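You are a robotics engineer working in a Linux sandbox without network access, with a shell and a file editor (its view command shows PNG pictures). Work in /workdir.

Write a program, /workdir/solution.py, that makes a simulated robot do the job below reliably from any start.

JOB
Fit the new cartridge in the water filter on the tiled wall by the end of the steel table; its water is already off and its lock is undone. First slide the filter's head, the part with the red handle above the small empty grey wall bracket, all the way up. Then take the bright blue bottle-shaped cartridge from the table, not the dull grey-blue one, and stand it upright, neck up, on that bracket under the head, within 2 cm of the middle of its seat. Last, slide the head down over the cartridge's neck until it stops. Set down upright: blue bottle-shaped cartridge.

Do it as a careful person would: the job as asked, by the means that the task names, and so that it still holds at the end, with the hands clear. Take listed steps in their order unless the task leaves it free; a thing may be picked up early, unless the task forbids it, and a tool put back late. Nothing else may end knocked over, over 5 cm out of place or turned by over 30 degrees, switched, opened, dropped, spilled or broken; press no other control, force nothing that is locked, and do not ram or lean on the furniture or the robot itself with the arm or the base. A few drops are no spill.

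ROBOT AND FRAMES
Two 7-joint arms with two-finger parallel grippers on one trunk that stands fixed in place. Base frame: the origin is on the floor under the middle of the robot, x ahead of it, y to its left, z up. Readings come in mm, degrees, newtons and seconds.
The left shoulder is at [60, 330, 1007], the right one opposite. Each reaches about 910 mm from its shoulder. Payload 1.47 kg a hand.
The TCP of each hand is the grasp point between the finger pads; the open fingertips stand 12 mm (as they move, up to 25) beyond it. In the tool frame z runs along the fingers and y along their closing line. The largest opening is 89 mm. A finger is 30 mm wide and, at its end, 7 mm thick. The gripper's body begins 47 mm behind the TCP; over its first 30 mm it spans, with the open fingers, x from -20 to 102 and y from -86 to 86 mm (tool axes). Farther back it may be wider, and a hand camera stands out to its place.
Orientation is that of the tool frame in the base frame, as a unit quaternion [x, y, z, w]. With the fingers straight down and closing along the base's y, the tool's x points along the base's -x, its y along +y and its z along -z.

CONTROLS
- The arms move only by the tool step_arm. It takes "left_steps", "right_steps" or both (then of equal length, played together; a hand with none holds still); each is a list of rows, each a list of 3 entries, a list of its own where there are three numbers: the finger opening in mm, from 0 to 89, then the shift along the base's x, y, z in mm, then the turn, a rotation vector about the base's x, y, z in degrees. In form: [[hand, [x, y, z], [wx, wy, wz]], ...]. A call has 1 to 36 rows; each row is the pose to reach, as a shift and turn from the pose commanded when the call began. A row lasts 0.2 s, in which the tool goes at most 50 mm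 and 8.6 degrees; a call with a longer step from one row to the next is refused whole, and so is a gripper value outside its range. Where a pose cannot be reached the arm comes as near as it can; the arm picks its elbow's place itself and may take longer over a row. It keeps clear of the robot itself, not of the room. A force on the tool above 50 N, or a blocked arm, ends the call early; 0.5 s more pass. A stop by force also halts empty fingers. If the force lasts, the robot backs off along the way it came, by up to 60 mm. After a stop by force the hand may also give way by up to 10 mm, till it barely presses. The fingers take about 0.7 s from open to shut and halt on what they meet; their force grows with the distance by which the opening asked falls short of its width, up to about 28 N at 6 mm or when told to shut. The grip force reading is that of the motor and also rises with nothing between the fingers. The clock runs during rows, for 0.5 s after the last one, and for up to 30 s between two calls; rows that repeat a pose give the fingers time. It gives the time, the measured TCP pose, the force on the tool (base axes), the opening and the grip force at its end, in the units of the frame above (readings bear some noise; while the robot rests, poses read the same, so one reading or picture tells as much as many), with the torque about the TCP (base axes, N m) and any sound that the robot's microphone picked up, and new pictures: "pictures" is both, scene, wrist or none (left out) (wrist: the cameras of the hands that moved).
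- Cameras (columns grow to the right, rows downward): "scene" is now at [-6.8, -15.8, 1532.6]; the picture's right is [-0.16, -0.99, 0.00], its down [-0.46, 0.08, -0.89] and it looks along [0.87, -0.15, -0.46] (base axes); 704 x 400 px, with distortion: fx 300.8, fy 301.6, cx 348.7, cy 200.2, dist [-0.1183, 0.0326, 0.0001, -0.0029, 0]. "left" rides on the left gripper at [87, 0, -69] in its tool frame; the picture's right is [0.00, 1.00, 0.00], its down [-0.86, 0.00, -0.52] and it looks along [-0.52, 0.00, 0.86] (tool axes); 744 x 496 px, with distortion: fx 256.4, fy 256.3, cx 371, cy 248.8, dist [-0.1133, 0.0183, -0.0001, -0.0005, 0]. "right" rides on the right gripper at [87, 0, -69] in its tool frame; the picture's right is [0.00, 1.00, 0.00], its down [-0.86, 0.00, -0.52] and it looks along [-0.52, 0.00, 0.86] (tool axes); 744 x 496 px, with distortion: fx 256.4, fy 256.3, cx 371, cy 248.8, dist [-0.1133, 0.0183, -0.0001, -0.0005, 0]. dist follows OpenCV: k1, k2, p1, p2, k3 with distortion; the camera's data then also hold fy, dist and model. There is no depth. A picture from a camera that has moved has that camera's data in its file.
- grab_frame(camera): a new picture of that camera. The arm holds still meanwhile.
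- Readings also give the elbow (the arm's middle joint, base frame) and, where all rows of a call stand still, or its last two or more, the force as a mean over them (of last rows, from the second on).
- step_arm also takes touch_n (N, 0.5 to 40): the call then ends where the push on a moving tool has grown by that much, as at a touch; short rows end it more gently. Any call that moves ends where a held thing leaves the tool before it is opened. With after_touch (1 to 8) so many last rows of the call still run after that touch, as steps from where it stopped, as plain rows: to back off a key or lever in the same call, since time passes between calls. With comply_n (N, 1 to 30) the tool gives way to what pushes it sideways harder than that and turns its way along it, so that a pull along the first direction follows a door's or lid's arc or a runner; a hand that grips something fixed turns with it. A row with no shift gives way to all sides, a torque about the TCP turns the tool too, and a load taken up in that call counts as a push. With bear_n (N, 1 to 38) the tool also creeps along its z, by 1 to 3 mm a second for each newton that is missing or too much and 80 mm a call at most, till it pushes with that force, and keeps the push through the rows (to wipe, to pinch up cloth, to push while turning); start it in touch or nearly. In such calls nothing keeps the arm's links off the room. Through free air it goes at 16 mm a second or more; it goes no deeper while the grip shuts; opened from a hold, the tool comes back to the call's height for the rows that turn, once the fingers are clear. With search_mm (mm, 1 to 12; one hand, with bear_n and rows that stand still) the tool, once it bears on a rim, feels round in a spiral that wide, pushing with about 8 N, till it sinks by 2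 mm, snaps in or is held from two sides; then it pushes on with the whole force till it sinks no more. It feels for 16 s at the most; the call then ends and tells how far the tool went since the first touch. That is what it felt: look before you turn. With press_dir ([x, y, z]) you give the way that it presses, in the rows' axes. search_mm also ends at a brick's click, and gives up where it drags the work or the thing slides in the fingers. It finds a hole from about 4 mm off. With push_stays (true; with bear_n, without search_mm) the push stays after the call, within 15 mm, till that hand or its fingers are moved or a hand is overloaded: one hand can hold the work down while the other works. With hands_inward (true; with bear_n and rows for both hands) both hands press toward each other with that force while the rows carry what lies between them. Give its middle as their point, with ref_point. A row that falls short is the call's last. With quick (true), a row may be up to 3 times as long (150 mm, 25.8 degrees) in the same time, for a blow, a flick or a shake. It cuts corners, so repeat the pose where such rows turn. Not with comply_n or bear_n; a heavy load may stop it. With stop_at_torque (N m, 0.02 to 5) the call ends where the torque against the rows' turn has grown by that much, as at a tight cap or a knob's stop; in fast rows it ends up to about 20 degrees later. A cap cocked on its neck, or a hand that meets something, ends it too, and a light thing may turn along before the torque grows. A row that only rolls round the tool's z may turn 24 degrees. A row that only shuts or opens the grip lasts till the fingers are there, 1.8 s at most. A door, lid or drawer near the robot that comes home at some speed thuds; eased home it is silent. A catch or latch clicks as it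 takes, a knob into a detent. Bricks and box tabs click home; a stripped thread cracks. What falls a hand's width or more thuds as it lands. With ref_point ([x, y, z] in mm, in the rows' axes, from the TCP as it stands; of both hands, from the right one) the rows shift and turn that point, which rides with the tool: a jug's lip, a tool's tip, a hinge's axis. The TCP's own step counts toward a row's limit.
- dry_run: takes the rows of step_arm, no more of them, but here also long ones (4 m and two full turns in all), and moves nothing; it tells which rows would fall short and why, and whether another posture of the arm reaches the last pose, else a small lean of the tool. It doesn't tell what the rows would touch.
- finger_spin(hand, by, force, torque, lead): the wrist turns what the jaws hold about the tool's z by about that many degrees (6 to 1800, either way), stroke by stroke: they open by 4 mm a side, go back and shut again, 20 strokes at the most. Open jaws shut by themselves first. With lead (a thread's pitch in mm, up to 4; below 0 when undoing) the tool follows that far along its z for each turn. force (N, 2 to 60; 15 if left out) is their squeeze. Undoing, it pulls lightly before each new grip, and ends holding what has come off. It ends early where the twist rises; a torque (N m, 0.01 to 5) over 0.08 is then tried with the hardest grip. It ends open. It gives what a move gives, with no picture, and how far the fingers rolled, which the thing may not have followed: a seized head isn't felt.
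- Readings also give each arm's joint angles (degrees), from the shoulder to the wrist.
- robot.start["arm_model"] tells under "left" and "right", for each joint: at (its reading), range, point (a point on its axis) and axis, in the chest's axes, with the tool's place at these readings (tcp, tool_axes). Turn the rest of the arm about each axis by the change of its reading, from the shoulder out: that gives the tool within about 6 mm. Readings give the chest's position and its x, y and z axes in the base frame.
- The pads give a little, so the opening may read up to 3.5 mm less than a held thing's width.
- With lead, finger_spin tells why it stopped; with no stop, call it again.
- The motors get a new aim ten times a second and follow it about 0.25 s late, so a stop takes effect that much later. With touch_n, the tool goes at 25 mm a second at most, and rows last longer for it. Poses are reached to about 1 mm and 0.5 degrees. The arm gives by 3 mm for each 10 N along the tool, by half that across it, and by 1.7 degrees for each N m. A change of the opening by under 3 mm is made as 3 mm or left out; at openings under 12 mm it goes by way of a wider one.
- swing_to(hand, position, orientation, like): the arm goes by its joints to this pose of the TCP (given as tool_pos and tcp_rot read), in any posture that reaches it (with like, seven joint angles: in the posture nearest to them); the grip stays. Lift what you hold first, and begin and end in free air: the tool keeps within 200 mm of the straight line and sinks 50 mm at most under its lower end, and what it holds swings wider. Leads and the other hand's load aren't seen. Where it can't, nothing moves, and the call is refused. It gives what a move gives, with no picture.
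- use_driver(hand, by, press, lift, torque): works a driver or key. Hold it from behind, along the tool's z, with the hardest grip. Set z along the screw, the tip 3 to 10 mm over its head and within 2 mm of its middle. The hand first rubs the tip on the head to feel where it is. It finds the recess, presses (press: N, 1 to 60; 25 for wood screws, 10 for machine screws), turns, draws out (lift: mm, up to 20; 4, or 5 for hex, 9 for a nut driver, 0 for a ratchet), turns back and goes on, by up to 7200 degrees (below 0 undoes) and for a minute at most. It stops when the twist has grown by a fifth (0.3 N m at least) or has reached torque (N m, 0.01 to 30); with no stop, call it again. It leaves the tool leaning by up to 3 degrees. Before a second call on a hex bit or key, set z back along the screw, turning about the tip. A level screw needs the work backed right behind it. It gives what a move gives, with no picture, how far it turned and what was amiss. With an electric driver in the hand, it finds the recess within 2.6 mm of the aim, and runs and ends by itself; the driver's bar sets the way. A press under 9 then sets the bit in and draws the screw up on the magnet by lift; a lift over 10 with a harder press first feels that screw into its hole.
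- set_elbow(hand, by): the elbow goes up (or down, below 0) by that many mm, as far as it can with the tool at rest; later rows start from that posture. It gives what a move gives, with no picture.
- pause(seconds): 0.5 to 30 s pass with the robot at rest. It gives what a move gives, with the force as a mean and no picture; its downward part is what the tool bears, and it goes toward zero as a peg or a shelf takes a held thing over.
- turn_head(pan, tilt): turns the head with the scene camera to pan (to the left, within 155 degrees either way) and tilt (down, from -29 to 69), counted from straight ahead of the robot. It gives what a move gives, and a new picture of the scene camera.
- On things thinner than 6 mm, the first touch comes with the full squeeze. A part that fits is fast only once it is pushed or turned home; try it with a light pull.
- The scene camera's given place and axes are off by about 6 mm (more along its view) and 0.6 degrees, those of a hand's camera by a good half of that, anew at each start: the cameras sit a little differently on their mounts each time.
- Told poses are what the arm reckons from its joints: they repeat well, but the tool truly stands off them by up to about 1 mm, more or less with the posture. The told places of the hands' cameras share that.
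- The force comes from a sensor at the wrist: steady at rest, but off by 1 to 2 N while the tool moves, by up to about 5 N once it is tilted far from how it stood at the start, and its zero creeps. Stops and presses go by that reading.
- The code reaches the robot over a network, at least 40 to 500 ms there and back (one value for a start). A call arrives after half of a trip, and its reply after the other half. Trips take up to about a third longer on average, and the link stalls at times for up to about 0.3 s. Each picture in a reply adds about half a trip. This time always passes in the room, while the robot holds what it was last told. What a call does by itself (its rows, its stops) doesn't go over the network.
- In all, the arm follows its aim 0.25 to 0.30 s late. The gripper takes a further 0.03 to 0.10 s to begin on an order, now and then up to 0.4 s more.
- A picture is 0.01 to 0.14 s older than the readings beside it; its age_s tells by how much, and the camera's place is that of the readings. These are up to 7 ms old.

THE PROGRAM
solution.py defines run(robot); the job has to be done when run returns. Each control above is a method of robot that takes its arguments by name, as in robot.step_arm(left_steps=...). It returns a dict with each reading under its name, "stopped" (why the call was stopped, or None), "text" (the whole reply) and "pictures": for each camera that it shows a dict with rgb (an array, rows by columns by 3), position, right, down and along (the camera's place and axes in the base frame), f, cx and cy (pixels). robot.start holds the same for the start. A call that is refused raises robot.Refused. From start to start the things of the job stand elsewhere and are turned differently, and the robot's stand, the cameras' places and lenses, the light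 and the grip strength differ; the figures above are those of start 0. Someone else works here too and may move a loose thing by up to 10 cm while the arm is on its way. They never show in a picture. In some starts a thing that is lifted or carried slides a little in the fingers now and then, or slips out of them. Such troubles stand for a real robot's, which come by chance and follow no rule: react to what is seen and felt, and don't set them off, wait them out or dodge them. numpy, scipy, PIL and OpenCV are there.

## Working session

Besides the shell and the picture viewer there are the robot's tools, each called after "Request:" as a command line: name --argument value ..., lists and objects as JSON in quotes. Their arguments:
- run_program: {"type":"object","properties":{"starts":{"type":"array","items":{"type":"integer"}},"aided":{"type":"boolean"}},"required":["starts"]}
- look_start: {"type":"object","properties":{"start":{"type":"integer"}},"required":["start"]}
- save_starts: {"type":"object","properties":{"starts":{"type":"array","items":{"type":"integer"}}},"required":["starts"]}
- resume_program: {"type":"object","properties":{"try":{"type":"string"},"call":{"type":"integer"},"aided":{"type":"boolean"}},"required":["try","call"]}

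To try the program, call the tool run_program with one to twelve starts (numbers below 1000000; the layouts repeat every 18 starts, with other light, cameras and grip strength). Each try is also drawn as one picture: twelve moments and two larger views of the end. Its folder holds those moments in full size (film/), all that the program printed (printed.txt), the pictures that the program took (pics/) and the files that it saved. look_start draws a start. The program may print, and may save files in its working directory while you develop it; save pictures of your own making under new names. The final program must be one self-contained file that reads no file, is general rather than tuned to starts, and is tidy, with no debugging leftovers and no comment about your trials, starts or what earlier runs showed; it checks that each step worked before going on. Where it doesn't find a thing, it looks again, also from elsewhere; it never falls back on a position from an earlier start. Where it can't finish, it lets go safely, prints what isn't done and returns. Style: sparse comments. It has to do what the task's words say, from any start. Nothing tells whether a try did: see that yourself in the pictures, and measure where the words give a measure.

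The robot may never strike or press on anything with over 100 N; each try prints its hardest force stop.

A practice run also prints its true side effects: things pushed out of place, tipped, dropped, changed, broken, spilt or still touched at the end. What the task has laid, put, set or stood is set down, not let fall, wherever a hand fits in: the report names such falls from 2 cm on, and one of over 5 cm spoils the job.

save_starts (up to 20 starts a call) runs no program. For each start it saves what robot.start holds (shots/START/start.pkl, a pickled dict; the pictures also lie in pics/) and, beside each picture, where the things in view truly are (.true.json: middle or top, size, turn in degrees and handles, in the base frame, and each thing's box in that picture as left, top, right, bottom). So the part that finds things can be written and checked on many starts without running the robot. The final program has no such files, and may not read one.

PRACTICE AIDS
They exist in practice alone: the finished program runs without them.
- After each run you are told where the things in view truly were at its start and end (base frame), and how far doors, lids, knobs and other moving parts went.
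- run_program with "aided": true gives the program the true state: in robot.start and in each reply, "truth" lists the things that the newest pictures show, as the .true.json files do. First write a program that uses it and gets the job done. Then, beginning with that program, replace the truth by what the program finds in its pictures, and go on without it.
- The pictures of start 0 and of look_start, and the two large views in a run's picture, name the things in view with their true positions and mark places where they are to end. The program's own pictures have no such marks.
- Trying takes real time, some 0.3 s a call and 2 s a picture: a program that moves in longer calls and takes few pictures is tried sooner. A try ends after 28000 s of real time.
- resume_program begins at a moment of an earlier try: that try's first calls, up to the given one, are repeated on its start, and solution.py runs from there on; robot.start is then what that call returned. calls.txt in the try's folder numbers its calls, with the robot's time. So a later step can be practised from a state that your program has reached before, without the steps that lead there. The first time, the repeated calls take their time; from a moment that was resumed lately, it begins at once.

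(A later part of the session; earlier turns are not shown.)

```bash
cd /workdir/dev; ls -la; cat part_a.py
```

```text
total 120
drwxr-xr-x 2 agent agent  4096 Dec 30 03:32 .
drwxr-xr-x 7 agent agent  4096 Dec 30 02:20 ..
-rw-r--r-- 1 agent agent  1876 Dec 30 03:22 c1.py
-rw-r--r-- 1 agent agent  1272 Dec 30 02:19 common.py
-rw-r--r-- 1 agent agent  2285 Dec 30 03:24 f1.py
-rw-r--r-- 1 agent agent  1235 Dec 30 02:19 k0.py
-rw-r--r-- 1 agent agent   622 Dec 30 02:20 k1.py
-rw-r--r-- 1 agent agent  2593 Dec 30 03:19 kin.py
-rw-r--r-- 1 agent agent   620 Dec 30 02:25 mont.py
-rw-r--r-- 1 agent agent  3490 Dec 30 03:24 part_a.py
-rw-r--r-- 1 agent agent 15397 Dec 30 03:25 part_b.py
-rw-r--r-- 1 agent agent 13121 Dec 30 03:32 part_c.py
-rw-r--r-- 1 agent agent  2067 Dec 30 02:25 t1.py
-rw-r--r-- 1 agent agent  2328 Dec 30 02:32 t2.py
-rw-r--r-- 1 agent agent   678 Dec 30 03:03 t3.py
-rw-r--r-- 1 agent agent  1005 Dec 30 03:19 t4.py
-rw-r--r-- 1 agent agent  1917 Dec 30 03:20 t5.py
-rw-r--r-- 1 agent agent  1365 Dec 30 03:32 t6.py
-rw-r--r-- 1 agent agent  1204 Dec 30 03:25 v1.py
-rw-r--r-- 1 agent agent  1091 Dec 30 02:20 x1.py
-rw-r--r-- 1 agent agent  1295 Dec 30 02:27 x2.py
-rw-r--r-- 1 agent agent  1853 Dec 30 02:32 x3.py
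-rw-r--r-- 1 agent agent  2159 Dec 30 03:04 x4.py
-rw-r--r-- 1 agent agent  1413 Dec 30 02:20 xbase.py
"""Fit the new cartridge in the wall-mounted water filter. Units are mm, degrees and newtons."""
from collections import namedtuple

import cv2
import numpy as np
from scipy.optimize import least_squares
from scipy.spatial.transform import Rotation

HANDS = ("left", "right")
UP = np.array([0.0, 0.0, 1.0])
WIDE, NARROW, SHUT = 89.0, 52.0, 0.0

# The filter's frame has its origin on the floor under the seat, x into the wall and y to the left.
TABLE_Z, SEAT_Z, HANDLE_Z, TRAVEL = 880.0, 950.0, 1197.0, 60.0
HANDLE_GRIP_X = -82.0
TABLE_MIDDLE = (-280.0, -480.0, 950.0)
TABLE_TOP = ((-560, 60), (-1000, -270))
FIXED_BOXES = (
    ((52, 900), (-3000, 3000), (0, 3000)),      # wall and back plate
    ((-3000, 900), (492, 900), (0, 3000)),      # side wall
    ((-560, 60), (-1300, -270), (0, 880)),      # table
    ((40, 60), (-1300, -270), (880, 936)),      # its upstand
    ((-260, 20), (-960, -570), (880, 905)),     # tray
    ((-560, 60), (-1300, -880), (880, 1060)),   # things at the table's far end
    ((-57, 60), (-61, 61), (925, 950)),         # bracket
    ((-186, 60), (100, 300), (925, 950)),       # shelf
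    ((-140, -25), (166, 335), (950, 1103)),     # jug
    ((-95, 60), (80, 215), (1270, 1300)),       # spout
    ((-95, -65), (190, 215), (1140, 1300)),
    ((-62, 60), (-84, 84), (1280, 1450)),       # housing and flush button
    ((-20, 60), (-150, -30), (1450, 3000)),     # pipe and valve
    ((-44, 10), (-58, -42), (1214, 1280)),      # lock
    ((-9, 9), (-152, -42), (1211, 1229)),       # lock lever
)

# Outlines of round things, as (distance along the axis, radius).
CARTRIDGE = ((0, 34), (4, 38), (193, 38), (210, 18), (230, 18))
CAN = ((0, 33), (115, 33))
HANDLE = ((28, 11), (102, 11))
RADIUS, LENGTH = 38.0, 230.0

Pose = namedtuple("Pose", "pos rot")
Rod = namedtuple("Rod", "foot axis")


class Trouble(Exception):
    pass


def unit(v):
    return v / np.linalg.norm(v, axis=-1, keepdims=True)


def heading(yaw):
    return np.array([np.cos(np.radians(yaw)), np.sin(np.radians(yaw)), 0.0])


def bearing(v):
    return np.degrees(np.arctan2(v[1], v[0]))


def wrap(angle):
    return (angle + 180) % 360 - 180


def turn(axis, degrees):
    """Rotation matrices about the coordinate axis 0, 1 or 2."""
    a = np.radians(degrees)
    i, j = (axis + 1) % 3, (axis + 2) % 3
    rot = np.zeros(np.shape(a) + (3, 3))
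    rot[..., axis, axis] = 1
    rot[..., i, i] = rot[..., j, j] = np.cos(a)
    rot[..., j, i] = np.sin(a)
    rot[..., i, j] = -rot[..., j, i]
    return rot


def flip(rot):
    return np.swapaxes(rot, -1, -2)


def rotvec(rot):
    return Rotation.from_matrix(rot.reshape(-1, 3, 3)).as_rotvec().reshape(rot.shape[:-1])


def from_rotvec(vec):
    return Rotation.from_rotvec(vec.reshape(-1, 3)).as_matrix().reshape(vec.shape + (3,))


def tool_across(axis, toward, pitch=0.0):
    """Tool pointing `toward`, camera on the side of `axis`, dipped by `pitch` away from it."""
    z = unit(toward - axis * (toward @ axis))
    return np.column_stack([axis, np.cross(z, axis), z]) @ turn(1, -pitch)


def surface(rod, profile, count=32):
    side = unit(np.cross(rod.axis, UP if abs(rod.axis[2]) < 0.9 else heading(0)))
    a = np.linspace(0, 2 * np.pi, count, endpoint=False)[:, None]
    ring = np.cos(a) * side + np.sin(a) * np.cross(rod.axis, side)
    return np.vstack([rod.foot + along * rod.axis + radius * ring for along, radius in profile])


def corners(box):
    return np.array(np.meshgrid(*box), float).reshape(3, -1).T
```

```bash
cd /workdir/dev; cat part_b.py
```

```text
# ---------------------------------------------------------------- seeing

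class View:
    """One picture with its camera. Flat coordinates are undistorted, on the plane at unit depth."""

    def __init__(self, picture, on_hand=False):
        self.rgb, self.on_hand = picture["rgb"], on_hand
        self.origin = np.array(picture["position"], float)
        self.axes = np.array([picture["right"], picture["down"], picture["along"]], float)
        self.f = picture["f"]
        self.k = np.array([[self.f, 0, picture["cx"]], [0, picture.get("fy", self.f), picture["cy"]], [0, 0, 1]])
        self.dist = np.array(picture.get("dist", np.zeros(5)), float)
        self.height, self.width = self.rgb.shape[:2]
        self.widest = (self.flat([(0, 0), (self.width, self.height)]) ** 2).sum(1).max()
        image = cv2.GaussianBlur(self.rgb.astype(np.float32), (0, 0), 0.7)
        self.grey = image.mean(2)
        plain = image[(self.grey >= np.median(self.grey[self.grey < 245])) & (image.max(2) < 250)]
        self.image = image / np.median(plain / plain.mean(1, keepdims=True), axis=0)
        self.masks = {}

    def flat(self, pixels):
        pixels = np.array(pixels, float).reshape(-1, 1, 2)
        return cv2.undistortPointsIter(pixels, self.k, self.dist, None, None, (3, 20, 1e-7))[:, 0]

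    def rays(self, flat):
        return unit(np.column_stack([flat, np.ones(len(flat))]) @ self.axes)

    def at_height(self, flat, z):
        ray = self.rays(flat[None])[0]
        return self.origin + ray * (z - self.origin[2]) / min(ray[2], -1e-3)

    def project(self, points):
        local = (points - self.origin) @ self.axes.T
        return local[..., :2] / np.maximum(local[..., 2:], 1.0)

    def pixels(self, points):
        flat = self.project(points)
        r2 = np.minimum((flat ** 2).sum(-1, keepdims=True), self.widest)
        return flat * (1 + r2 * (self.dist[0] + r2 * self.dist[1])) * np.diag(self.k)[:2] + self.k[:2, 2]

    def sample(self, image, points, outside=0.0):
        u, v = np.moveaxis(np.rint(self.pixels(points)).astype(int), -1, 0)
        inside = (u >= 0) & (u < self.width) & (v >= 0) & (v < self.height)
        return np.where(inside, image[v.clip(0, self.height - 1), u.clip(0, self.width - 1)], outside)

    def region(self, points):
        """Mask of what lies in front of or behind the convex body round these points."""
        mask = np.zeros((self.height, self.width), np.uint8)
        points = points[(points - self.origin) @ self.axes[2] > 10]
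        if len(points) > 2:
            cv2.fillConvexPoly(mask, cv2.convexHull(self.pixels(points).clip(-9e3, 9e3).astype(np.int32)), 1)
        return mask > 0

    def mask(self, colour):
        if colour not in self.masks:
            self.masks[colour] = self.segment(colour)
        return self.masks[colour]

    def segment(self, colour):
        r, g, b = np.moveaxis(self.image, -1, 0)
        br, bg = np.log((b + 6) / (r + 6)), np.log((b + 6) / (g + 6))
        if colour == "hand":
            low = np.arange(self.height)[:, None] - self.k[1, 2]
            dark = (self.grey < 0.45 * np.median(self.grey)) & (br < 0.55)
            return ((dark & (low > 0.1 * self.f)) | (low > 0.7 * self.f)) & self.on_hand
        core, strength, size = {
            "blue": ((br > 0.70) & (bg > 0.31), b - r, 3),
            "navy": ((br > 0.35) & (bg > 0.18), b - r, 2),
            "dull": ((br > 0.25) & (br < 0.6) & (bg > 0.3 * br), b - r, 4),
            "teal": ((br > 0.5) & (bg < 0.25 * br), g - r, 2),
            "red": ((bg - br > 0.6) & (bg > -0.25), r - g, 2),
            "yellow": ((bg < -0.55) & (bg < 0.68 * br), g - b, 2),
        }[colour]
        core = cv2.morphologyEx(core.astype(np.float32), cv2.MORPH_OPEN, np.ones((size, size)), anchor=(1, 1))
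        if colour == "dull":
            return core > 0
        weight = cv2.blur(core, (7, 7))
        level = cv2.blur(core * strength, (7, 7)) / np.maximum(weight, 1e-3)
        return (cv2.dilate(core, np.ones((5, 5))) > 0) & (strength > 0.5 * level)

    def blobs(self, mask, least=10):
        count, labels, stats, _ = cv2.connectedComponentsWithStats(mask.astype(np.uint8))
        order = 1 + np.argsort(-stats[1:, cv2.CC_STAT_AREA])
        return [labels == i for i in order[:12] if stats[i, cv2.CC_STAT_AREA] >= least]

    def contour(self, mask):
        found = cv2.findContours(mask.astype(np.uint8), cv2.RETR_LIST, cv2.CHAIN_APPROX_NONE)[0]
        return np.vstack(found)[:, 0] if found else np.zeros((0, 2), int)

    def outline(self, mask):
        """Flat points of the mask's convex outline, but for those at the picture's edge or the hand."""
        pixels = self.contour(mask)
        if len(pixels) < 12:
            return np.zeros((0, 2))
        flat, (u, v) = self.flat(pixels), pixels.T
        hidden = cv2.dilate(self.mask("hand").astype(np.uint8), np.ones((7, 7))) > 0
        keep = (u > 1) & (u < self.width - 2) & (v > 1) & (v < self.height - 2) & ~hidden[v, u]
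        flat = flat[keep & (hull_distance(flat, flat) * self.f > -1.2 - len(pixels) / 800)]
        return flat[::1 + len(flat) // 160]


def hull_distance(points, body):
    """Signed distance in the plane from the convex hull of `body`."""
    hull = body[cv2.convexHull(body.astype(np.float32), returnPoints=False)[:, 0]]
    edge = np.roll(hull, -1, 0) - hull
    normal = unit(edge[:, ::-1] * (1, -1) + 1e-12)
    return (points @ normal.T - (normal * hull).sum(1)).max(1)


def fit_outlines(outlines, shape, start, spread):
    """Fit shape(parameters) to the outlines in several views; `spread` is how far `start` is trusted."""
    start = np.array(start, float)

    def misses(x):
        body = shape(x)
        return np.concatenate([hull_distance(o, view.project(body)) * view.f + 0.5 for view, o in outlines])

    x = start
    for loss, scale in (("soft_l1", 3.0), ("cauchy", 1.2)):
        x = least_squares(lambda x: np.append(misses(x), (x - start) / spread), x,
                          loss=loss, f_scale=scale, max_nfev=30).x
    return x, np.mean(np.abs(misses(x)) < 2.0)


def camera_shift(view, tool):
    """Error of the hand camera's told place, in tool axes, from where it shows the open fingertips."""
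    pads = [corners(((-14.5, 14.5), (side * 44.4, side * 52.2), (-30, 13.5))) @ tool.rot.T + tool.pos
            for side in (-1, 1)]
    finger = np.median(view.sample(view.grey, np.array([pad.mean(0) for pad in pads])))
    near = view.region(np.vstack(pads))
    near = cv2.dilate(near.astype(np.uint8), np.ones((41, 41))) > 0
    near[int(view.k[1, 2] + 0.53 * view.f):] = False
    dark = view.grey < 0.6 * finger + 0.4 * np.percentile(view.grey[near], 65)
    u, v = view.contour(cv2.morphologyEx(dark.astype(np.uint8), cv2.MORPH_OPEN, np.ones((3, 3)))).T
    if near[v, u].sum() < 100:
        return None
    flat = view.flat(np.column_stack([u, v])[near[v, u]])

    def misses(shift):
        return np.minimum(*[hull_distance(flat, view.project(pad - tool.rot @ shift)) for pad in pads]) * view.f

    shift = np.zeros(3)
    for scale in (6, 2, 1):
        shift = least_squares(misses, shift, loss="cauchy", f_scale=scale, max_nfev=30).x
    good = np.sum(np.abs(misses(shift)) < 1.2) > 200 and np.linalg.norm(shift) < 18
    return shift if good else None


def wall_direction(views):
    """Direction of the level tile joints, modulo 90 degrees."""
    angles, weights = [], []
    for view in views:
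        lines = cv2.createLineSegmentDetector().detect(view.grey.astype(np.uint8))[0]
        if lines is None:
            continue
        a, b = (view.rays(view.flat(lines[:, 0, i:i + 2])) for i in (0, 2))
        normal = np.cross(a, b)
        length = np.linalg.norm(normal, axis=1)
        slope = np.abs(normal[:, 2]) / length
        keep = (length > 0.05) & (slope > 0.15) & (slope < 0.985)
        angles.append(np.degrees(np.arctan2(normal[keep, 1], normal[keep, 0])))
        weights.append((length.clip(0, 0.3) * np.sqrt(1 - slope.clip(0, 1) ** 2))[keep])
    angles, weights = np.concatenate(angles), np.concatenate(weights)
    grid = np.arange(0, 90, 0.1)
    miss = (angles - grid[:, None] + 45) % 90 - 45
    return grid[np.argmax(np.exp(-0.5 * (miss / 1.2) ** 2) @ weights)]


def handle_body(frame, lift=0.0):
    return surface(Rod(frame.pos + UP * (HANDLE_Z + lift), -frame.rot[:, 0]), HANDLE, 20)


def find_filter(views):
    """Rough frame of the filter: a red handle with the dark blue housing above and the lock lever beside it."""
    direction = wall_direction(views)
    housing = np.array([(-48, y, z) for y in (-60, -30, 30, 60) for z in (1300, 1325, 1345)])
    lever = np.array([(0, y, 1220) for y in range(-140, -70, 10)])
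    best, best_score = None, 0.45
    for view in views:
        yellow = cv2.dilate(view.mask("yellow").astype(np.uint8), np.ones((11, 11)))
        for blob in view.blobs(view.mask("red")):
            for lift in (0.0, TRAVEL):
                spot = view.at_height(view.flat(view.contour(blob)).mean(0), HANDLE_Z + lift)
                if not 350 < np.hypot(*spot[:2]) < 1400:
                    continue
                rot = turn(2, direction + 90 * np.round((bearing(spot) - direction) / 90))
                frame = Pose(spot * (1, 1, 0) + 68 * rot[:, 0], rot)
                size = blob.sum() / max(view.region(handle_body(frame, lift)).sum(), 1)
                score = (view.sample(view.mask("navy"), housing @ rot.T + frame.pos).mean()
                         + view.sample(yellow, lever @ rot.T + frame.pos).mean()) * (0.7 if lift else 1)
                if 0.5 < size < 2 and score > best_score:
                    best, best_score = frame, score
    return best


def handle_outlines(views, frame, lift):
    outlines = []
    for view in views:
        zone = view.region(corners(((-140, 0), (-45, 45), (HANDLE_Z + lift - 35, HANDLE_Z + lift + 35)))
                           @ frame.rot.T + frame.pos)
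        blobs = [b for b in view.blobs(view.mask("red"), 40) if (b & zone).any()]
        outlines += [(view, view.outline(b)) for b in blobs[:1]]
    return [o for o in outlines if len(o[1]) > 15]


def refine_filter(views, frame):
    outlines = handle_outlines(views, frame, TRAVEL / 2)
    if not outlines:
        return None
    x, agree = fit_outlines(outlines, lambda x: handle_body(Pose(x * (1, 1, 0), frame.rot), x[2]),
                            frame.pos, (60, 60, 20))
    return (Pose(x * (1, 1, 0), frame.rot), x[2]) if agree > 0.5 else None


def head_lift(view, frame, guess):
    outlines = handle_outlines([view], frame, TRAVEL / 2)
    if not outlines:
        return None
    x, agree = fit_outlines(outlines, lambda x: handle_body(frame, x[2]) + frame.rot @ (x[0], x[1], 0),
                            (0, 0, guess), (0.5, 2, 40))
    return x[2] if agree > 0.4 else None


def rod_on_table(x):
    """Standing at (x, y), or lying there with its neck toward a third value, the bearing."""
    if len(x) == 2:
        return Rod(np.array([x[0], x[1], TABLE_Z]), UP)
    return Rod(np.array([x[0], x[1], TABLE_Z + RADIUS]) - heading(x[2]) * LENGTH / 2, heading(x[2]))


def cartridge_mask(view, zone):
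    blobs = [b for b in view.blobs(view.mask("blue"), 25) if (b & zone).sum() > 0.6 * b.sum()]
    blobs = [b for b in blobs if b.sum() > 0.03 * blobs[0].sum()]
    return np.any(blobs, axis=0) if blobs else None


def overlap(view, mask, body):
    seen = np.zeros(mask.shape, np.uint8)
    cv2.fillConvexPoly(seen, cv2.convexHull(view.contour(mask)), 1)
    seen, model, shown = seen > 0, view.region(body), ~view.mask("hand")
    return (seen & model & shown).sum() / max(((seen | model) & shown).sum(), 1)


def find_cartridge(views, frame):
    """The bright blue cartridge, standing or lying on the table."""
    grid = np.meshgrid(np.linspace(-600, 60, 9), np.linspace(-1150, -230, 9), (TABLE_Z, TABLE_Z + LENGTH + 20))
    space = np.array(grid).reshape(3, -1).T @ frame.rot.T + frame.pos
    fixture = corners(((-70, 60), (-95, 95), (1170, 1460))) @ frame.rot.T + frame.pos
    seen = [(view, cartridge_mask(view, view.region(space) & ~view.region(fixture))) for view in views]
    seen = [(view, mask, view.outline(mask)) for view, mask in seen if mask is not None]
    seen = sorted((s for s in seen if len(s[2]) > 15), key=lambda s: -s[1].sum())
    if not seen:
        return None
    outlines = [(view, outline) for view, _, outline in seen]
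    view, middle = outlines[0][0], (outlines[0][1].min(0) + outlines[0][1].max(0)) / 2
    starts = [view.at_height(middle, TABLE_Z + LENGTH * share)[:2] for share in (0.5, 0.7)]
    starts += [(*view.at_height(middle, TABLE_Z + RADIUS)[:2], yaw) for yaw in range(0, 360, 45)]
    best, best_score = None, 0.9
    for start in starts:
        x, agree = fit_outlines(outlines, lambda x: surface(rod_on_table(x), CARTRIDGE), start, 300.0)
        rod = rod_on_table(x)
        score = agree + np.mean([overlap(view, mask, surface(rod, CARTRIDGE)) for view, mask, _ in seen])
        if score > best_score:
            best, best_score = rod, score
    return best


def fit_cartridge(view, guess, spread):
    """The cartridge near `guess`, free to shift and lean."""
    zone = view.region(surface(Rod(guess.foot, guess.axis), ((-30, 70), (LENGTH + 20, 70))))
    mask = cartridge_mask(view, zone & ~view.region(view.fixture))
    if mask is None or len(view.outline(mask)) < 15:
        return None
    across = tool_across(guess.axis, guess.foot - view.origin)[:, 1:]

    def rod(x):
        axis = unit(guess.axis + across @ np.radians(x[3:]))
        return Rod(guess.foot + (guess.axis - axis) * 150 + x[:3], axis)

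    x, agree = fit_outlines([(view, view.outline(mask))], lambda x: surface(rod(x), CARTRIDGE), np.zeros(5), spread)
    return rod(x) if agree > 0.35 else None


def find_other(views, frame, colour, profile):
    """Another round thing on the table, by the place where its body covers most of that colour."""
    length, radius = profile[-1][0], max(r for _, r in profile)
    body = np.array([(along, radius * 0.75 * np.cos(a), radius * 0.75 * np.sin(a))
                     for along in np.linspace(12, min(length - 18, 195), 5) for a in np.arange(6) * np.pi / 3])
    evidence = []
    for view in views:
        image = view.mask(colour).astype(np.float32)
        if colour == "dull":
            image[cv2.dilate(view.mask("blue").astype(np.uint8), np.ones((5, 5))) > 0] = 0.25
        image[view.mask("hand")] = 0.25
        evidence.append(cv2.GaussianBlur(image, (0, 0), 1.5))

    def best_of(xs, ys, axis):
        foot = np.array(np.meshgrid(xs, ys, TABLE_Z + radius * (1 - axis[2]))).reshape(3, -1).T
        foot = foot @ frame.rot.T + frame.pos - axis * (1, 1, 0) * length / 2
        points = foot[:, None] + body @ tool_across(axis, UP + heading(0)).T
        score = np.mean([v.sample(e, points, 0.25).mean(1) for v, e in zip(views, evidence)], axis=0)
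        i = np.argmax(score)
        return score[i] * (0.75 + 0.25 * axis[2]), Rod(foot[i], axis)

    xs, ys = (np.arange(*span, 10.0) for span in TABLE_TOP)
    score, rod = max((best_of(xs, ys, axis) for axis in [UP] + [heading(a) for a in range(10, 360, 30)]),
                     key=lambda found: found[0])
    x, y, _ = (rod.foot + rod.axis * length / 2 - frame.pos) @ frame.rot
    near = np.arange(-10, 11, 2.0)
    return best_of(x + near, y + near, rod.axis)[1] if score > 0.3 else None
```

```bash
cd /workdir/dev; cat part_c.py; cat common.py
```

```text
# ---------------------------------------------------------------- arm model and planning

LOW = np.array([-175, -116, -175, -3, -175, -95, -175.0])
HIGH = np.array([175, 118, 175, 181, 175, 178, 175.0])
SAFE_LOW, SAFE_HIGH = LOW + (6, 6, 6, 41, 6, 4, 6), HIGH - (6, 6, 6, 10, 6, 6, 6)
UPPER, FORE, WRIST = np.array([52.5, 0, 293]), np.array([-77.5, 0, 342.5]), np.array([-76, 0, 246.8])
MOUNT = np.diag([-1.0, -1.0, 1.0])
# Balls (x, y, z, radius) that cover the right arm, by the joint that carries them; the left is its mirror image.
LINK_BALLS = (
    (0, ((0, 0, -200, 62), (0, 0, -100, 56), (0, 0, 0, 56))),
    (1, ((0, 90, 0, 54), (0, 85, 70, 54), (0, 25, 130, 52))),
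    (2, ((0, 0, 200, 50), (25, 0, 255, 50), (52, 20, 293, 48))),
    (3, ((0, -40, 0, 46), (0, -95, 0, 44), (-40, -85, 30, 44), (-77, -65, 65, 48), (-77, -10, 125, 47),
         (-77, 0, 185, 45))),
    (4, ((0, -20, -115, 44), (0, -65, -60, 38), (0, -75, 0, 42))),
    (5, ((0, 0, 0, 44), (-38, 0, 0, 43), (-76, 0, -10, 43), (-76, 0, 55, 42))),
)
HAND_BALLS = ((0, 0, -135, 46), (0, 20, -85, 38), (0, -20, -85, 38), (55, 0, -92, 16), (82, 0, -68, 22))
FINGER_BALLS = ((0, 5, 2, 15), (0, 12, -27, 16), (0, 21, -58, 21))
INNER, OUTER, FOREARM = slice(0, 9), slice(15, None), slice(13, 18)
LINK_COUNT = sum(len(balls) for _, balls in LINK_BALLS)

Stroke = namedtuple("Stroke", "rot points cost tag", defaults=(0.0, None))
Plan = namedtuple("Plan", "cost stroke path joints end")


class Arm:
    def __init__(self, hand, chest):
        self.side = 1 if hand == "right" else -1
        self.shoulder = np.array(chest) + (60, -330 * self.side, 0)
        self.signs = np.array([self.side, 1] * 3 + [self.side], float)

    def frames(self, q):
        """Origin and rotation after each joint; the last is the tool's."""
        pos, rot, out = np.broadcast_to(self.shoulder, q.shape[:-1] + (3,)), np.eye(3), []
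        for j, link in enumerate((None, None, None, UPPER, FORE, None, WRIST)):
            if link is not None:
                pos = pos + rot @ link
            rot = rot @ turn(1 if j % 2 else 2, q[..., j] * self.signs[j])
            out.append(Pose(pos, rot if j < 6 else rot @ MOUNT))
        return out

    def balls(self, q, opening, held=None):
        frames = self.frames(q)
        hand = list(HAND_BALLS) + [(x, side * (y + opening / 2), z, r) for x, y, z, r in FINGER_BALLS
                                   for side in (-1, 1)]
        if held is not None:
            hand += [(*(held.foot + held.axis * along), 40) for along in (38, 85, 130, 172)]
            hand += [(*p, 10) for p in surface(held, ((9, 30), (221, 10)), 5)]
        groups = [(frames[j], np.array(b, float) * (1, self.side, 1, 1)) for j, b in LINK_BALLS]
        groups.append((frames[6], np.array(hand, float)))
        return (np.concatenate([f.pos[..., None, :] + b[:, :3] @ flip(f.rot) for f, b in groups], axis=-2),
                np.concatenate([b[:, 3] for _, b in groups]))

    def postures(self, pos, rot, step=6):
        """Joint angles that reach the pose, sampled over the last joint."""
        q7 = np.arange(-168.0, 169, step)
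        r6 = rot @ MOUNT @ turn(2, -q7)
        back = self.shoulder - pos + r6 @ WRIST
        with np.errstate(invalid="ignore"):
            q4 = np.degrees(np.arccos(((back ** 2).sum(1) - UPPER @ UPPER - FORE @ FORE)
                                      / (2 * np.linalg.norm(UPPER) * np.linalg.norm(FORE)))
                            + np.arctan2(UPPER[0], UPPER[2]) - np.arctan2(FORE[0], FORE[2]))
            in4, in6 = -(turn(1, -q4) @ UPPER + FORE), np.einsum("nji,nj->ni", r6, back)
            spread = np.arccos(in4[:, 2] / np.hypot(in6[:, 0], in6[:, 2]))
        out = []
        for wrist in (1, -1):
            q6 = np.degrees(wrist * spread - np.arctan2(in6[:, 0], in6[:, 2]))
            in5 = np.einsum("nij,nj->ni", turn(1, q6), in6)
            q5 = np.degrees(np.arctan2(0, in4[:, 0]) - np.arctan2(in5[:, 1], in5[:, 0]))
            r3 = r6 @ turn(1, -q6) @ turn(2, -q5) @ turn(1, -q4)
            for s in (1, -1):
                first = np.degrees([np.arctan2(s * r3[:, 1, 2], s * r3[:, 0, 2]),
                                    s * np.arccos(r3[:, 2, 2].clip(-1, 1)),
                                    np.arctan2(s * r3[:, 2, 1], -s * r3[:, 2, 0])])
                out.append(np.column_stack([*first, q4, q5, q6, q7]))
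        q = np.vstack(out) * self.signs
        q = wrap(q[np.isfinite(q).all(1)] - (LOW + HIGH) / 2) + (LOW + HIGH) / 2
        return q[((q > SAFE_LOW) & (q < SAFE_HIGH)).all(1)]

    def follow(self, q, pos, rot):
        """Joints along tool paths, moving the joints as little as possible like step_arm; and which paths work."""
        q = np.array(np.broadcast_to(q, (len(pos), 7)))
        low, high = np.minimum(SAFE_LOW, q - 2), np.maximum(SAFE_HIGH, q + 2)
        joints, alive = np.zeros(pos.shape[:2] + (7,)), np.arange(len(pos))
        for t in range(pos.shape[1]):
            now = before = q[alive]
            for _ in range(2):
                frames = self.frames(now)
                axes = np.stack([f.rot[..., 1 if j % 2 else 2] for j, f in enumerate(frames)], 1) * self.signs[:, None]
                levers = frames[6].pos[:, None] - np.stack([f.pos for f in frames], 1)
                jac = flip(np.concatenate([np.cross(axes, levers) / 500, axes], axis=2))
                error = np.hstack([(pos[alive, t] - frames[6].pos) / 500,
                                   0.5 * np.cross(flip(frames[6].rot), flip(rot[alive, t])).sum(1)])
                square = jac @ flip(jac)
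                now = now + np.degrees(flip(jac) @ np.linalg.solve(square + 1e-6 * np.eye(6), error[..., None]))[..., 0]
            q[alive] = joints[alive, t] = now
            alive = alive[((now > low[alive]) & (now < high[alive]) & (np.abs(now - before) < 20)).all(1)
                          & (np.abs(error).max(1) < 0.02) & (np.linalg.eigvalsh(square)[:, 0] > 0.002)]
            if not len(alive):
                break
        return joints, np.isin(np.arange(len(pos)), alive)


def box_distance(points, boxes):
    boxes = np.array(boxes, np.float32)
    outside = [np.maximum(boxes[:, i, 0] - points[..., i, None], points[..., i, None] - boxes[:, i, 1]).clip(0)
               for i in range(3)]
    return np.sqrt((outside[0] ** 2 + outside[1] ** 2 + outside[2] ** 2).min(-1))


def capsule_distance(points, start, end, radius):
    line = np.subtract(end, start)
    along = ((points - start) @ line / (line @ line)).clip(0, 1)
    return np.linalg.norm(points - start - along[..., None] * line, axis=-1) - radius


def ball_distance(a, ra, b, rb):
    squares = (a ** 2).sum(-1)[..., None] + (b ** 2).sum(-1)[..., None, :] - 2 * a @ flip(b)
    return (np.sqrt(squares.clip(0)) - rb).min(-1) - ra


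class Planner:
    """Finds a way for one arm to the start of one of several straight strokes, and along it."""

    def __init__(self, arm, other, frame, things, opening, held=None, handled=None, doubt=0.0):
        self.arm, self.other, self.frame, self.things = arm, other, frame, things
        self.opening, self.held, self.handled, self.doubt = opening, held, handled, doubt
        self.random = np.random.default_rng()

    def gaps(self, q, in_stroke):
        """Room to spare for each ball. In a stroke the hand may meet the handled thing."""
        points, radii = self.arm.balls(q, self.opening, None if in_stroke else self.held)
        on_hand = np.arange(len(radii)) >= LINK_COUNT
        gap = np.full(points.shape[:-1], 500.0)
        if self.frame is not None:
            gap = box_distance(((points - self.frame.pos) @ self.frame.rot).astype(np.float32), FIXED_BOXES)
        for name, capsules in self.things.items():
            for capsule in capsules:
                meant = on_hand & in_stroke & (name == self.handled)
                gap = np.minimum(gap, capsule_distance(points, *capsule) + 500 * meant)
        gap = gap - radii - self.doubt - np.where(on_hand, 4 if in_stroke else 10, 14)
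        own = np.minimum.reduce([capsule_distance(points, (-120, 0, 700), (-70, 0, 1450), 45),
                                 box_distance(points, (((-140, 70), (-130, 130), (1480, 1600)),
                                                       ((-180, 150), (-430, 430), (0, 745))))]) - radii
        own = np.minimum(own, ball_distance(points, radii, *self.other))
        own[:, OUTER] = np.minimum(own[:, OUTER], ball_distance(points[:, OUTER], radii[OUTER],
                                                                points[:, INNER], radii[INNER]))
        own[:, on_hand] = np.minimum(own[:, on_hand], 12 + ball_distance(points[:, on_hand], radii[on_hand],
                                                                         points[:, FOREARM], radii[FOREARM]))
        return np.minimum(gap, own - 25)[:, 3:]

    def check(self, q, pos, rot, in_stroke, escape=False):
        """Joints and cost of each path; the cost is infinite where it is blocked."""
        joints, ok = self.arm.follow(q, pos, rot)
        cost, alive = np.full(len(pos), np.inf), np.flatnonzero(ok)
        least = np.minimum(self.gaps(q[None], in_stroke) - 1.5, 0) if escape else 0.0
        tight = np.zeros(len(pos))
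        for t in sorted(range(pos.shape[1]), key=lambda t: t % 3):
            if len(alive):
                gaps = self.gaps(joints[alive, t], in_stroke)
                tight[alive] = np.maximum(tight[alive], ((1 - gaps / 45).clip(0) ** 2).sum(1) ** 0.5)
                alive = alive[(gaps > least).all(1)]
        limits = (1 - np.minimum(joints - SAFE_LOW, SAFE_HIGH - joints) / 15).clip(0).max((1, 2))
        travel = np.linalg.norm(np.diff(joints, axis=1), axis=2).sum(1)
        cost[alive] = (100 * tight + 50 * limits + 0.3 * travel)[alive]
        return joints, cost

    def check_strokes(self, q, strokes, escape=False):
        points = np.array([s.points for s in strokes])
        steps = np.linspace(0, 1, 6)[1:, None]
        pos = np.concatenate([points[:, :1]] + [points[:, i, None] * (1 - steps) + points[:, i + 1, None] * steps
                                                for i in range(points.shape[1] - 1)], axis=1)
        rot = np.repeat(np.array([s.rot for s in strokes])[:, None], pos.shape[1], axis=1)
        joints, cost = self.check(q, pos, rot, True, escape)
        return joints[:, -1], cost + [s.cost for s in strokes]

    def goals(self, q, strokes):
        """Postures from which a stroke can be made, the most promising first."""
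        pairs = []
        for stroke in strokes:
            found = self.arm.postures(stroke.points[0], stroke.rot)
            if len(found):
                found = found[self.gaps(found, False).min(1) > 0]
            nearest = found[np.argsort(np.linalg.norm(found - q, axis=1))]
            pairs += [(stroke, goal) for goal in nearest[:32:2]]
        if not pairs:
            return []
        goals = np.array([goal for _, goal in pairs])
        cost = self.check_strokes(goals, [s for s, _ in pairs])[1] + 0.4 * np.linalg.norm(goals - q, axis=1)
        return [pairs[i] for i in np.argsort(cost) if np.isfinite(cost[i])]

    def ways(self, q, goals, wildness):
        """Random tool paths from curves in joint space; what is held is kept or brought upright."""
        t = np.linspace(0, 1, 31)[:, None]
        size = self.random.uniform(0, wildness, (len(goals), 1, 1))
        bends = self.random.normal(size=(2, len(goals), 1, 7)) * size
        curve = q + (goals[:, None] - q) * t + 3 * t * (1 - t) * ((1 - t) * bends[0] + t * bends[1])
        pos, rot = self.arm.frames(curve)[6]
        pos = pos + UP * np.sin(np.pi * t).clip(0) ** 0.8 * self.random.uniform(-2, 5, size.shape).clip(0) * size
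        if self.held is not None:
            axis = rot @ self.held.axis
            lean = np.arccos(axis[..., 2].clip(-1, 1))
            excess = (lean - lean[:, :1] * (1 - t[:, 0] ** 2)).clip(0)
            rot = from_rotvec(unit(np.cross(axis, UP) + 1e-12) * excess[..., None]) @ rot
        return pos, rot

    def plans(self, q, strokes):
        """Workable plans, the best first, one for each stroke at most."""
        pairs, found = self.goals(q, strokes), []
        for wildness, depth in ((15, 30), (35, 100), (60, 300), (60, 1000)) if pairs else ():
            picks = (self.random.random(500) ** 1.5 * min(depth, len(pairs))).astype(int)
            pos, rot = self.ways(q, np.array([pairs[i][1] for i in picks]), wildness)
            joints, cost = self.check(q, pos, rot, False, escape=True)
            clear = np.flatnonzero(np.isfinite(cost))
            if len(clear):
                ends, more = self.check_strokes(joints[clear, -1], [pairs[picks[i]][0] for i in clear])
                found += [Plan(cost[i] + c, pairs[picks[i]][0], Pose(pos[i], rot[i]), joints[i], end)
                          for i, end, c in zip(clear, ends, more) if np.isfinite(c)]
            if len(found) > 20:
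                break
        best = {}
        for plan in sorted(found, key=lambda p: p.cost):
            best.setdefault(id(plan.stroke), plan)
        return list(best.values())


import pickle,json,numpy as np,cv2
from scipy.spatial.transform import Rotation as Rot
def load(i): return pickle.load(open(f'/workdir/shots/{i}/start.pkl','rb'))
def truth(i):
    th={}
    for c in ['scene','left','right']:
        for t in json.load(open(f'/workdir/shots/{i}/pics/000_{c}.true.json'))['things']: th[t['name']]=t
    return th
def K(p): return np.array([[p['f'],0,p['cx']],[0,p['fy'],p['cy']],[0,0,1.]])
def CR(p): return np.array([p['right'],p['down'],p['along']],float)
def rays(p,uv):
    n=cv2.undistortPointsIter(np.array(uv,float).reshape(-1,1,2),K(p),np.array(p['dist'],float),None,None,(3,50,1e-9)).reshape(-1,2)
    d=np.c_[n,np.ones(len(n))]@CR(p); return d/np.linalg.norm(d,axis=1)[:,None]
def proj(p,X):
    c=(np.array(X,float).reshape(-1,3)-p['position'])@CR(p).T
    return cv2.projectPoints(c,np.zeros(3),np.zeros(3),K(p),np.array(p['dist'],float))[0].reshape(-1,2)
def frame(i):
    t=truth(i)['water filter seat']; a=np.radians(t['yaw']+90)
    R=np.array([[np.cos(a),-np.sin(a),0],[np.sin(a),np.cos(a),0],[0,0,1]]); o=np.array(t['top']); o[2]=0
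    return o,R
def loadpic(f):
    p={k:(np.array(v) if isinstance(v,list) else v) for k,v in json.load(open(f[:-4]+'.json')).items()}
    p['rgb']=cv2.imread(f)[:,:,::-1].copy(); return p
```

```bash
cd /workdir/dev; cat v1.py; cat x4.py; cat xbase.py; cat t6.py; ls ../runs ../runs/004 ../runs/004/pics | head -120; cat ../shots/0/pics/000_scene.true.json | head -c 2500
```

```text
from common import *
import sys,time
exec(open('part_a.py').read()+open('part_b.py').read())
np.set_printoptions(precision=1,suppress=True)
SS=[]
for i in map(int,sys.argv[1:]):
    s=load(i);V={c:View(p,c!='scene') for c,p in s['pictures'].items()};t0=time.time()
    for h in HANDS:
        tool=Pose(np.array(s[h+'_tool_pos']),Rotation.from_quat(s[h+'_tcp_rot']).as_matrix());sh=camera_shift(V[h],tool)
        if sh is not None: V[h].origin+=tool.rot@sh;SS.append(sh)
        else: print('   no shift',h)
    fr=find_filter(list(V.values()));th=truth(i)
    if fr is None: print(i,'no filter');continue
    o,R=frame(i);F=Pose(o,R)
    out=[i,'frame err',(fr.pos-o)@R,round(bearing(fr.rot[:,0])-bearing(R[:,0]),1)]
    c=th['new filter cartridge']['centre']
    for vs in ([V['scene']],[V['left'],V['right']]):
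        r=find_cartridge(vs,fr);out+=['cart',None if r is None else (r.foot+r.axis*115-c)]
        if r and r.axis[2]<.5: out.append(round(bearing(r.axis)))
    for col,pr in(('dull',CARTRIDGE),('teal',CAN)):
        r=find_other(list(V.values()),fr,col,pr);out+=[col,None if r is None else ((r.foot-o)@R).round()]
    print(*out,round(time.time()-t0,1))
print(np.mean(SS,0),np.std(SS,0))
def hop(x,h,q,log=None):
    p,R=fk(h,q)[:2];t0=x.s['clock'];q0=x.s[h+'_joint angles']
    try: x.s=x.r.swing_to(hand=h,position=p.tolist(),orientation=Rot.from_matrix(R).as_quat().tolist(),like=[float(v) for v in q])
    except x.r.Refused as e:
        if log is not None: log.append((q0,q,None,str(e)))
        return False
    if log is not None: log.append((q0,q,x.s[h+'_joint angles'],x.s['clock']-t0,x.s['stopped']))
    return True
def go(x,h,q,log):
    q0=np.array(x.s[h+'_joint angles']);q=np.array(q,float);n=int(np.abs(q-q0).max()//35+1)
    for i in range(1,n+1): hop(x,h,q0+(q-q0)*i/n,log)
    x.show(h,'go')
    x.show(h,'go')
def run(robot):
    x=X(robot);log=[];pics=[]
    go(x,'right',[0,-10,0,60,0,60,0],log)
    go(x,'left',[0,-10,0,60,0,100,0],log)
    go(x,'left',[10,-25,0,75,0,40,0],log)
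    x.move('left',[380,170,1330],tool(-100,-25))
    for q in ([0,10,0,90,0,30,0],[0,25,-85,70,0,30,0],[-90,-15,40,70,90,60,90],[-60,15,0,60,170,60,0]):
        go(x,'right',q,log);pics.append((x.pic('left')['pictures']['left'],x.s['right_joint angles']))
    go(x,'right',[0,-10,0,60,0,60,0],log)
    x.move('left',[450,330,1500],tool(0,0))
    go(x,'left',[0,-10,0,40,0,60,0],log)
    rng=np.random.default_rng(0);h='right';steps=[]
    go(x,h,[0,5,0,100,0,-5,0],log)
    for k in range(110):
        p0,R0=x.pose(h)
        if k%11==10:
            q0=x.s[h+'_joint angles'];by=float(rng.choice([-60,60]))
            try: x.s=robot.set_elbow(hand=h,by=by);print('elbow',by,q0,x.s[h+'_joint angles'],x.s['text'][-100:].replace('\n',' '))
            except robot.Refused as e: print(e)
            continue
        for _ in range(999):
            az=rng.uniform(-120,-10);r=rng.uniform(450,800)
            p=SH[h]+[r*np.cos(np.radians(az)),r*np.sin(np.radians(az)),0];p[2]=rng.uniform(1200,1350)
            if az<-80: p[2]-=rng.uniform(0,150)
            R=tool(az+rng.uniform(-35,35),rng.choice([0,10,20,40]))
            if 60<np.linalg.norm(p-p0)<300: break
        q0=x.s[h+'_joint angles'];x.move(h,p,R,v=25);steps.append((q0,p,R,x.s[h+'_joint angles'],x.s['stopped'],x.s['text']))
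    pickle.dump((steps,pics),open('log.pkl','wb'))
import pickle,time
np.set_printoptions(precision=1,suppress=True,linewidth=170)
class X:
    def __init__(s,robot): s.r=robot;s.s=robot.start;s.n=0
    def pose(s,h): return np.array(s.s[h+'_tool_pos']),Rot.from_quat(s.s[h+'_tcp_rot']).as_matrix()
    def show(s,h,tag):
        r=s.s;print(tag,'t',r['clock'],'p',r[h+'_tool_pos'],'q',np.round(r[h+'_joint angles']).astype(int).tolist(),'F',r[h+'_force'],'M',r[h+'_moment'],'w',r[h+'_grip_width'],r[h+'_grip_force'],r['stopped'] or '')
    def swing(s,h,p,R,like=None):
        q=ik(h,np.array(p,float),R);ref=np.array(like if like is not None else s.s[h+'_joint angles'])
        q=q[np.argmin(((q-ref)**2).sum(1))];print('  want',q.round())
        try: s.s=s.r.swing_to(hand=h,position=[float(v) for v in p],orientation=Rot.from_matrix(R).as_quat().tolist(),like=q.tolist())
        except s.r.Refused as e: print('REFUSED',e);return False
        s.show(h,'swing');return True
    def move(s,h,p,R=None,w=89,v=30,hold=0,**k):
        p0,R0=s.pose(h);R=R0 if R is None else R
        d=np.array(p)-p0;rv=np.degrees(Rot.from_matrix(R@R0.T).as_rotvec())
        n=int(max(1,np.ceil(np.linalg.norm(d)/v),np.ceil(np.linalg.norm(rv)/7)))
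        rows=[[w,(d*i/n).tolist(),(rv*i/n).tolist()] for i in range(1,n+1)];rows+=[rows[-1]]*hold
        s.s=s.r.step_arm(**{h+'_steps':rows},**k);s.show(h,'move')
    def pic(s,c):
        r=s.r.grab_frame(camera=c);return r
from common import *
exec(open('part_a.py').read()+open('part_b.py').read()+open('part_c.py').read())
np.set_printoptions(precision=0,suppress=True,linewidth=170)
A={h:Arm(h,[0,0,1007]) for h in HANDS}
log,_=pickle.load(open('../runs/005_start2/log.pkl','rb'))
pl=Planner(A['right'],A['left'].balls(np.array([0,-10,0,40,0,60,0.]),89),None,{},89)
good=[];bad=[]
for i,l in enumerate(log[40:]):
    g=pl.gaps(np.array([l[1]],float),False)[0]
    d=999 if l[2] is None else np.abs(np.array(l[2])-l[1]).max()
    if d>25: print(i+40,round(d),'gap',g.min().round(),'ball',g.argmin()+3)
    else: good.append(g.min())
print('accepted postures, gap percentiles',np.percentile(good,[0,2,5,10,25,50]))
for i in range(18):
    s=load(i);q={h:np.array(s[h+'_joint angles']) for h in HANDS}
    if i==14: continue
    print(i,[(g.min().round(),int(g.argmin()+3)) for h,o in (HANDS,HANDS[::-1]) for g in Planner(A[h],A[o].balls(q[o],89),Pose(*frame(i)),{},89).gaps(q[h][None],False)],end='; ')
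steps,_=pickle.load(open('../runs/006_start2/log.pkl','rb'));E=[];a=A['right']
for q0,p,R,q1,st,tx in steps:
    q0=np.array(q0);P=a.frames(q0)[6];t=np.linspace(0,1,14)[:,None]
    j,ok=a.follow(q0,(P.pos+(p-P.pos)*t)[None],(from_rotvec(rotvec(R@P.rot.T)*t)@P.rot)[None])
    if ok[0]: E.append(np.abs(j[0,-1]-q1).max())
print();print(len(E),len(steps),np.sort(E)[-12:],np.median(E))
../runs:
002_start1
003_start0
004_start0
005_start2
006_start2
{"time_s": 0.0, "things": [{"name": "filter head", "centre": [768.0, 100.0, 1205.0], "handles": [[710.0, 100.0, 1197.0]], "moves": "slides", "axis": [0.0, 0.0, 1.0], "now": -0.0, "shut_open": [0.0, 60.0], "box": [248, 159, 272, 203]}, {"name": "new filter cartridge", "centre": [562.0, -292.0, 995.0], "size": [76.0, 76.0, 230.0], "yaw": -84.0, "tilt": 0, "foot_top_z": [880.0, 1110.0], "box": [398, 237, 436, 318]}, {"name": "water filter seat", "top": [782.0, 100.0, 950.0], "size": [90.0, 90.0], "yaw": -90.0}, {"name": "water filter flush button", "centre": [725.0, 100.0, 1325.0], "handles": [[721.0, 100.0, 1325.0]], "moves": "slides", "axis": [1.0, 0.0, 0.0], "now": -0.0, "shut_open": [0.0, 4.0], "box": [246, 138, 257, 148]}]}ls: cannot access '../runs/004': No such file or directory
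ls: cannot access '../runs/004/pics': No such file or directory
```

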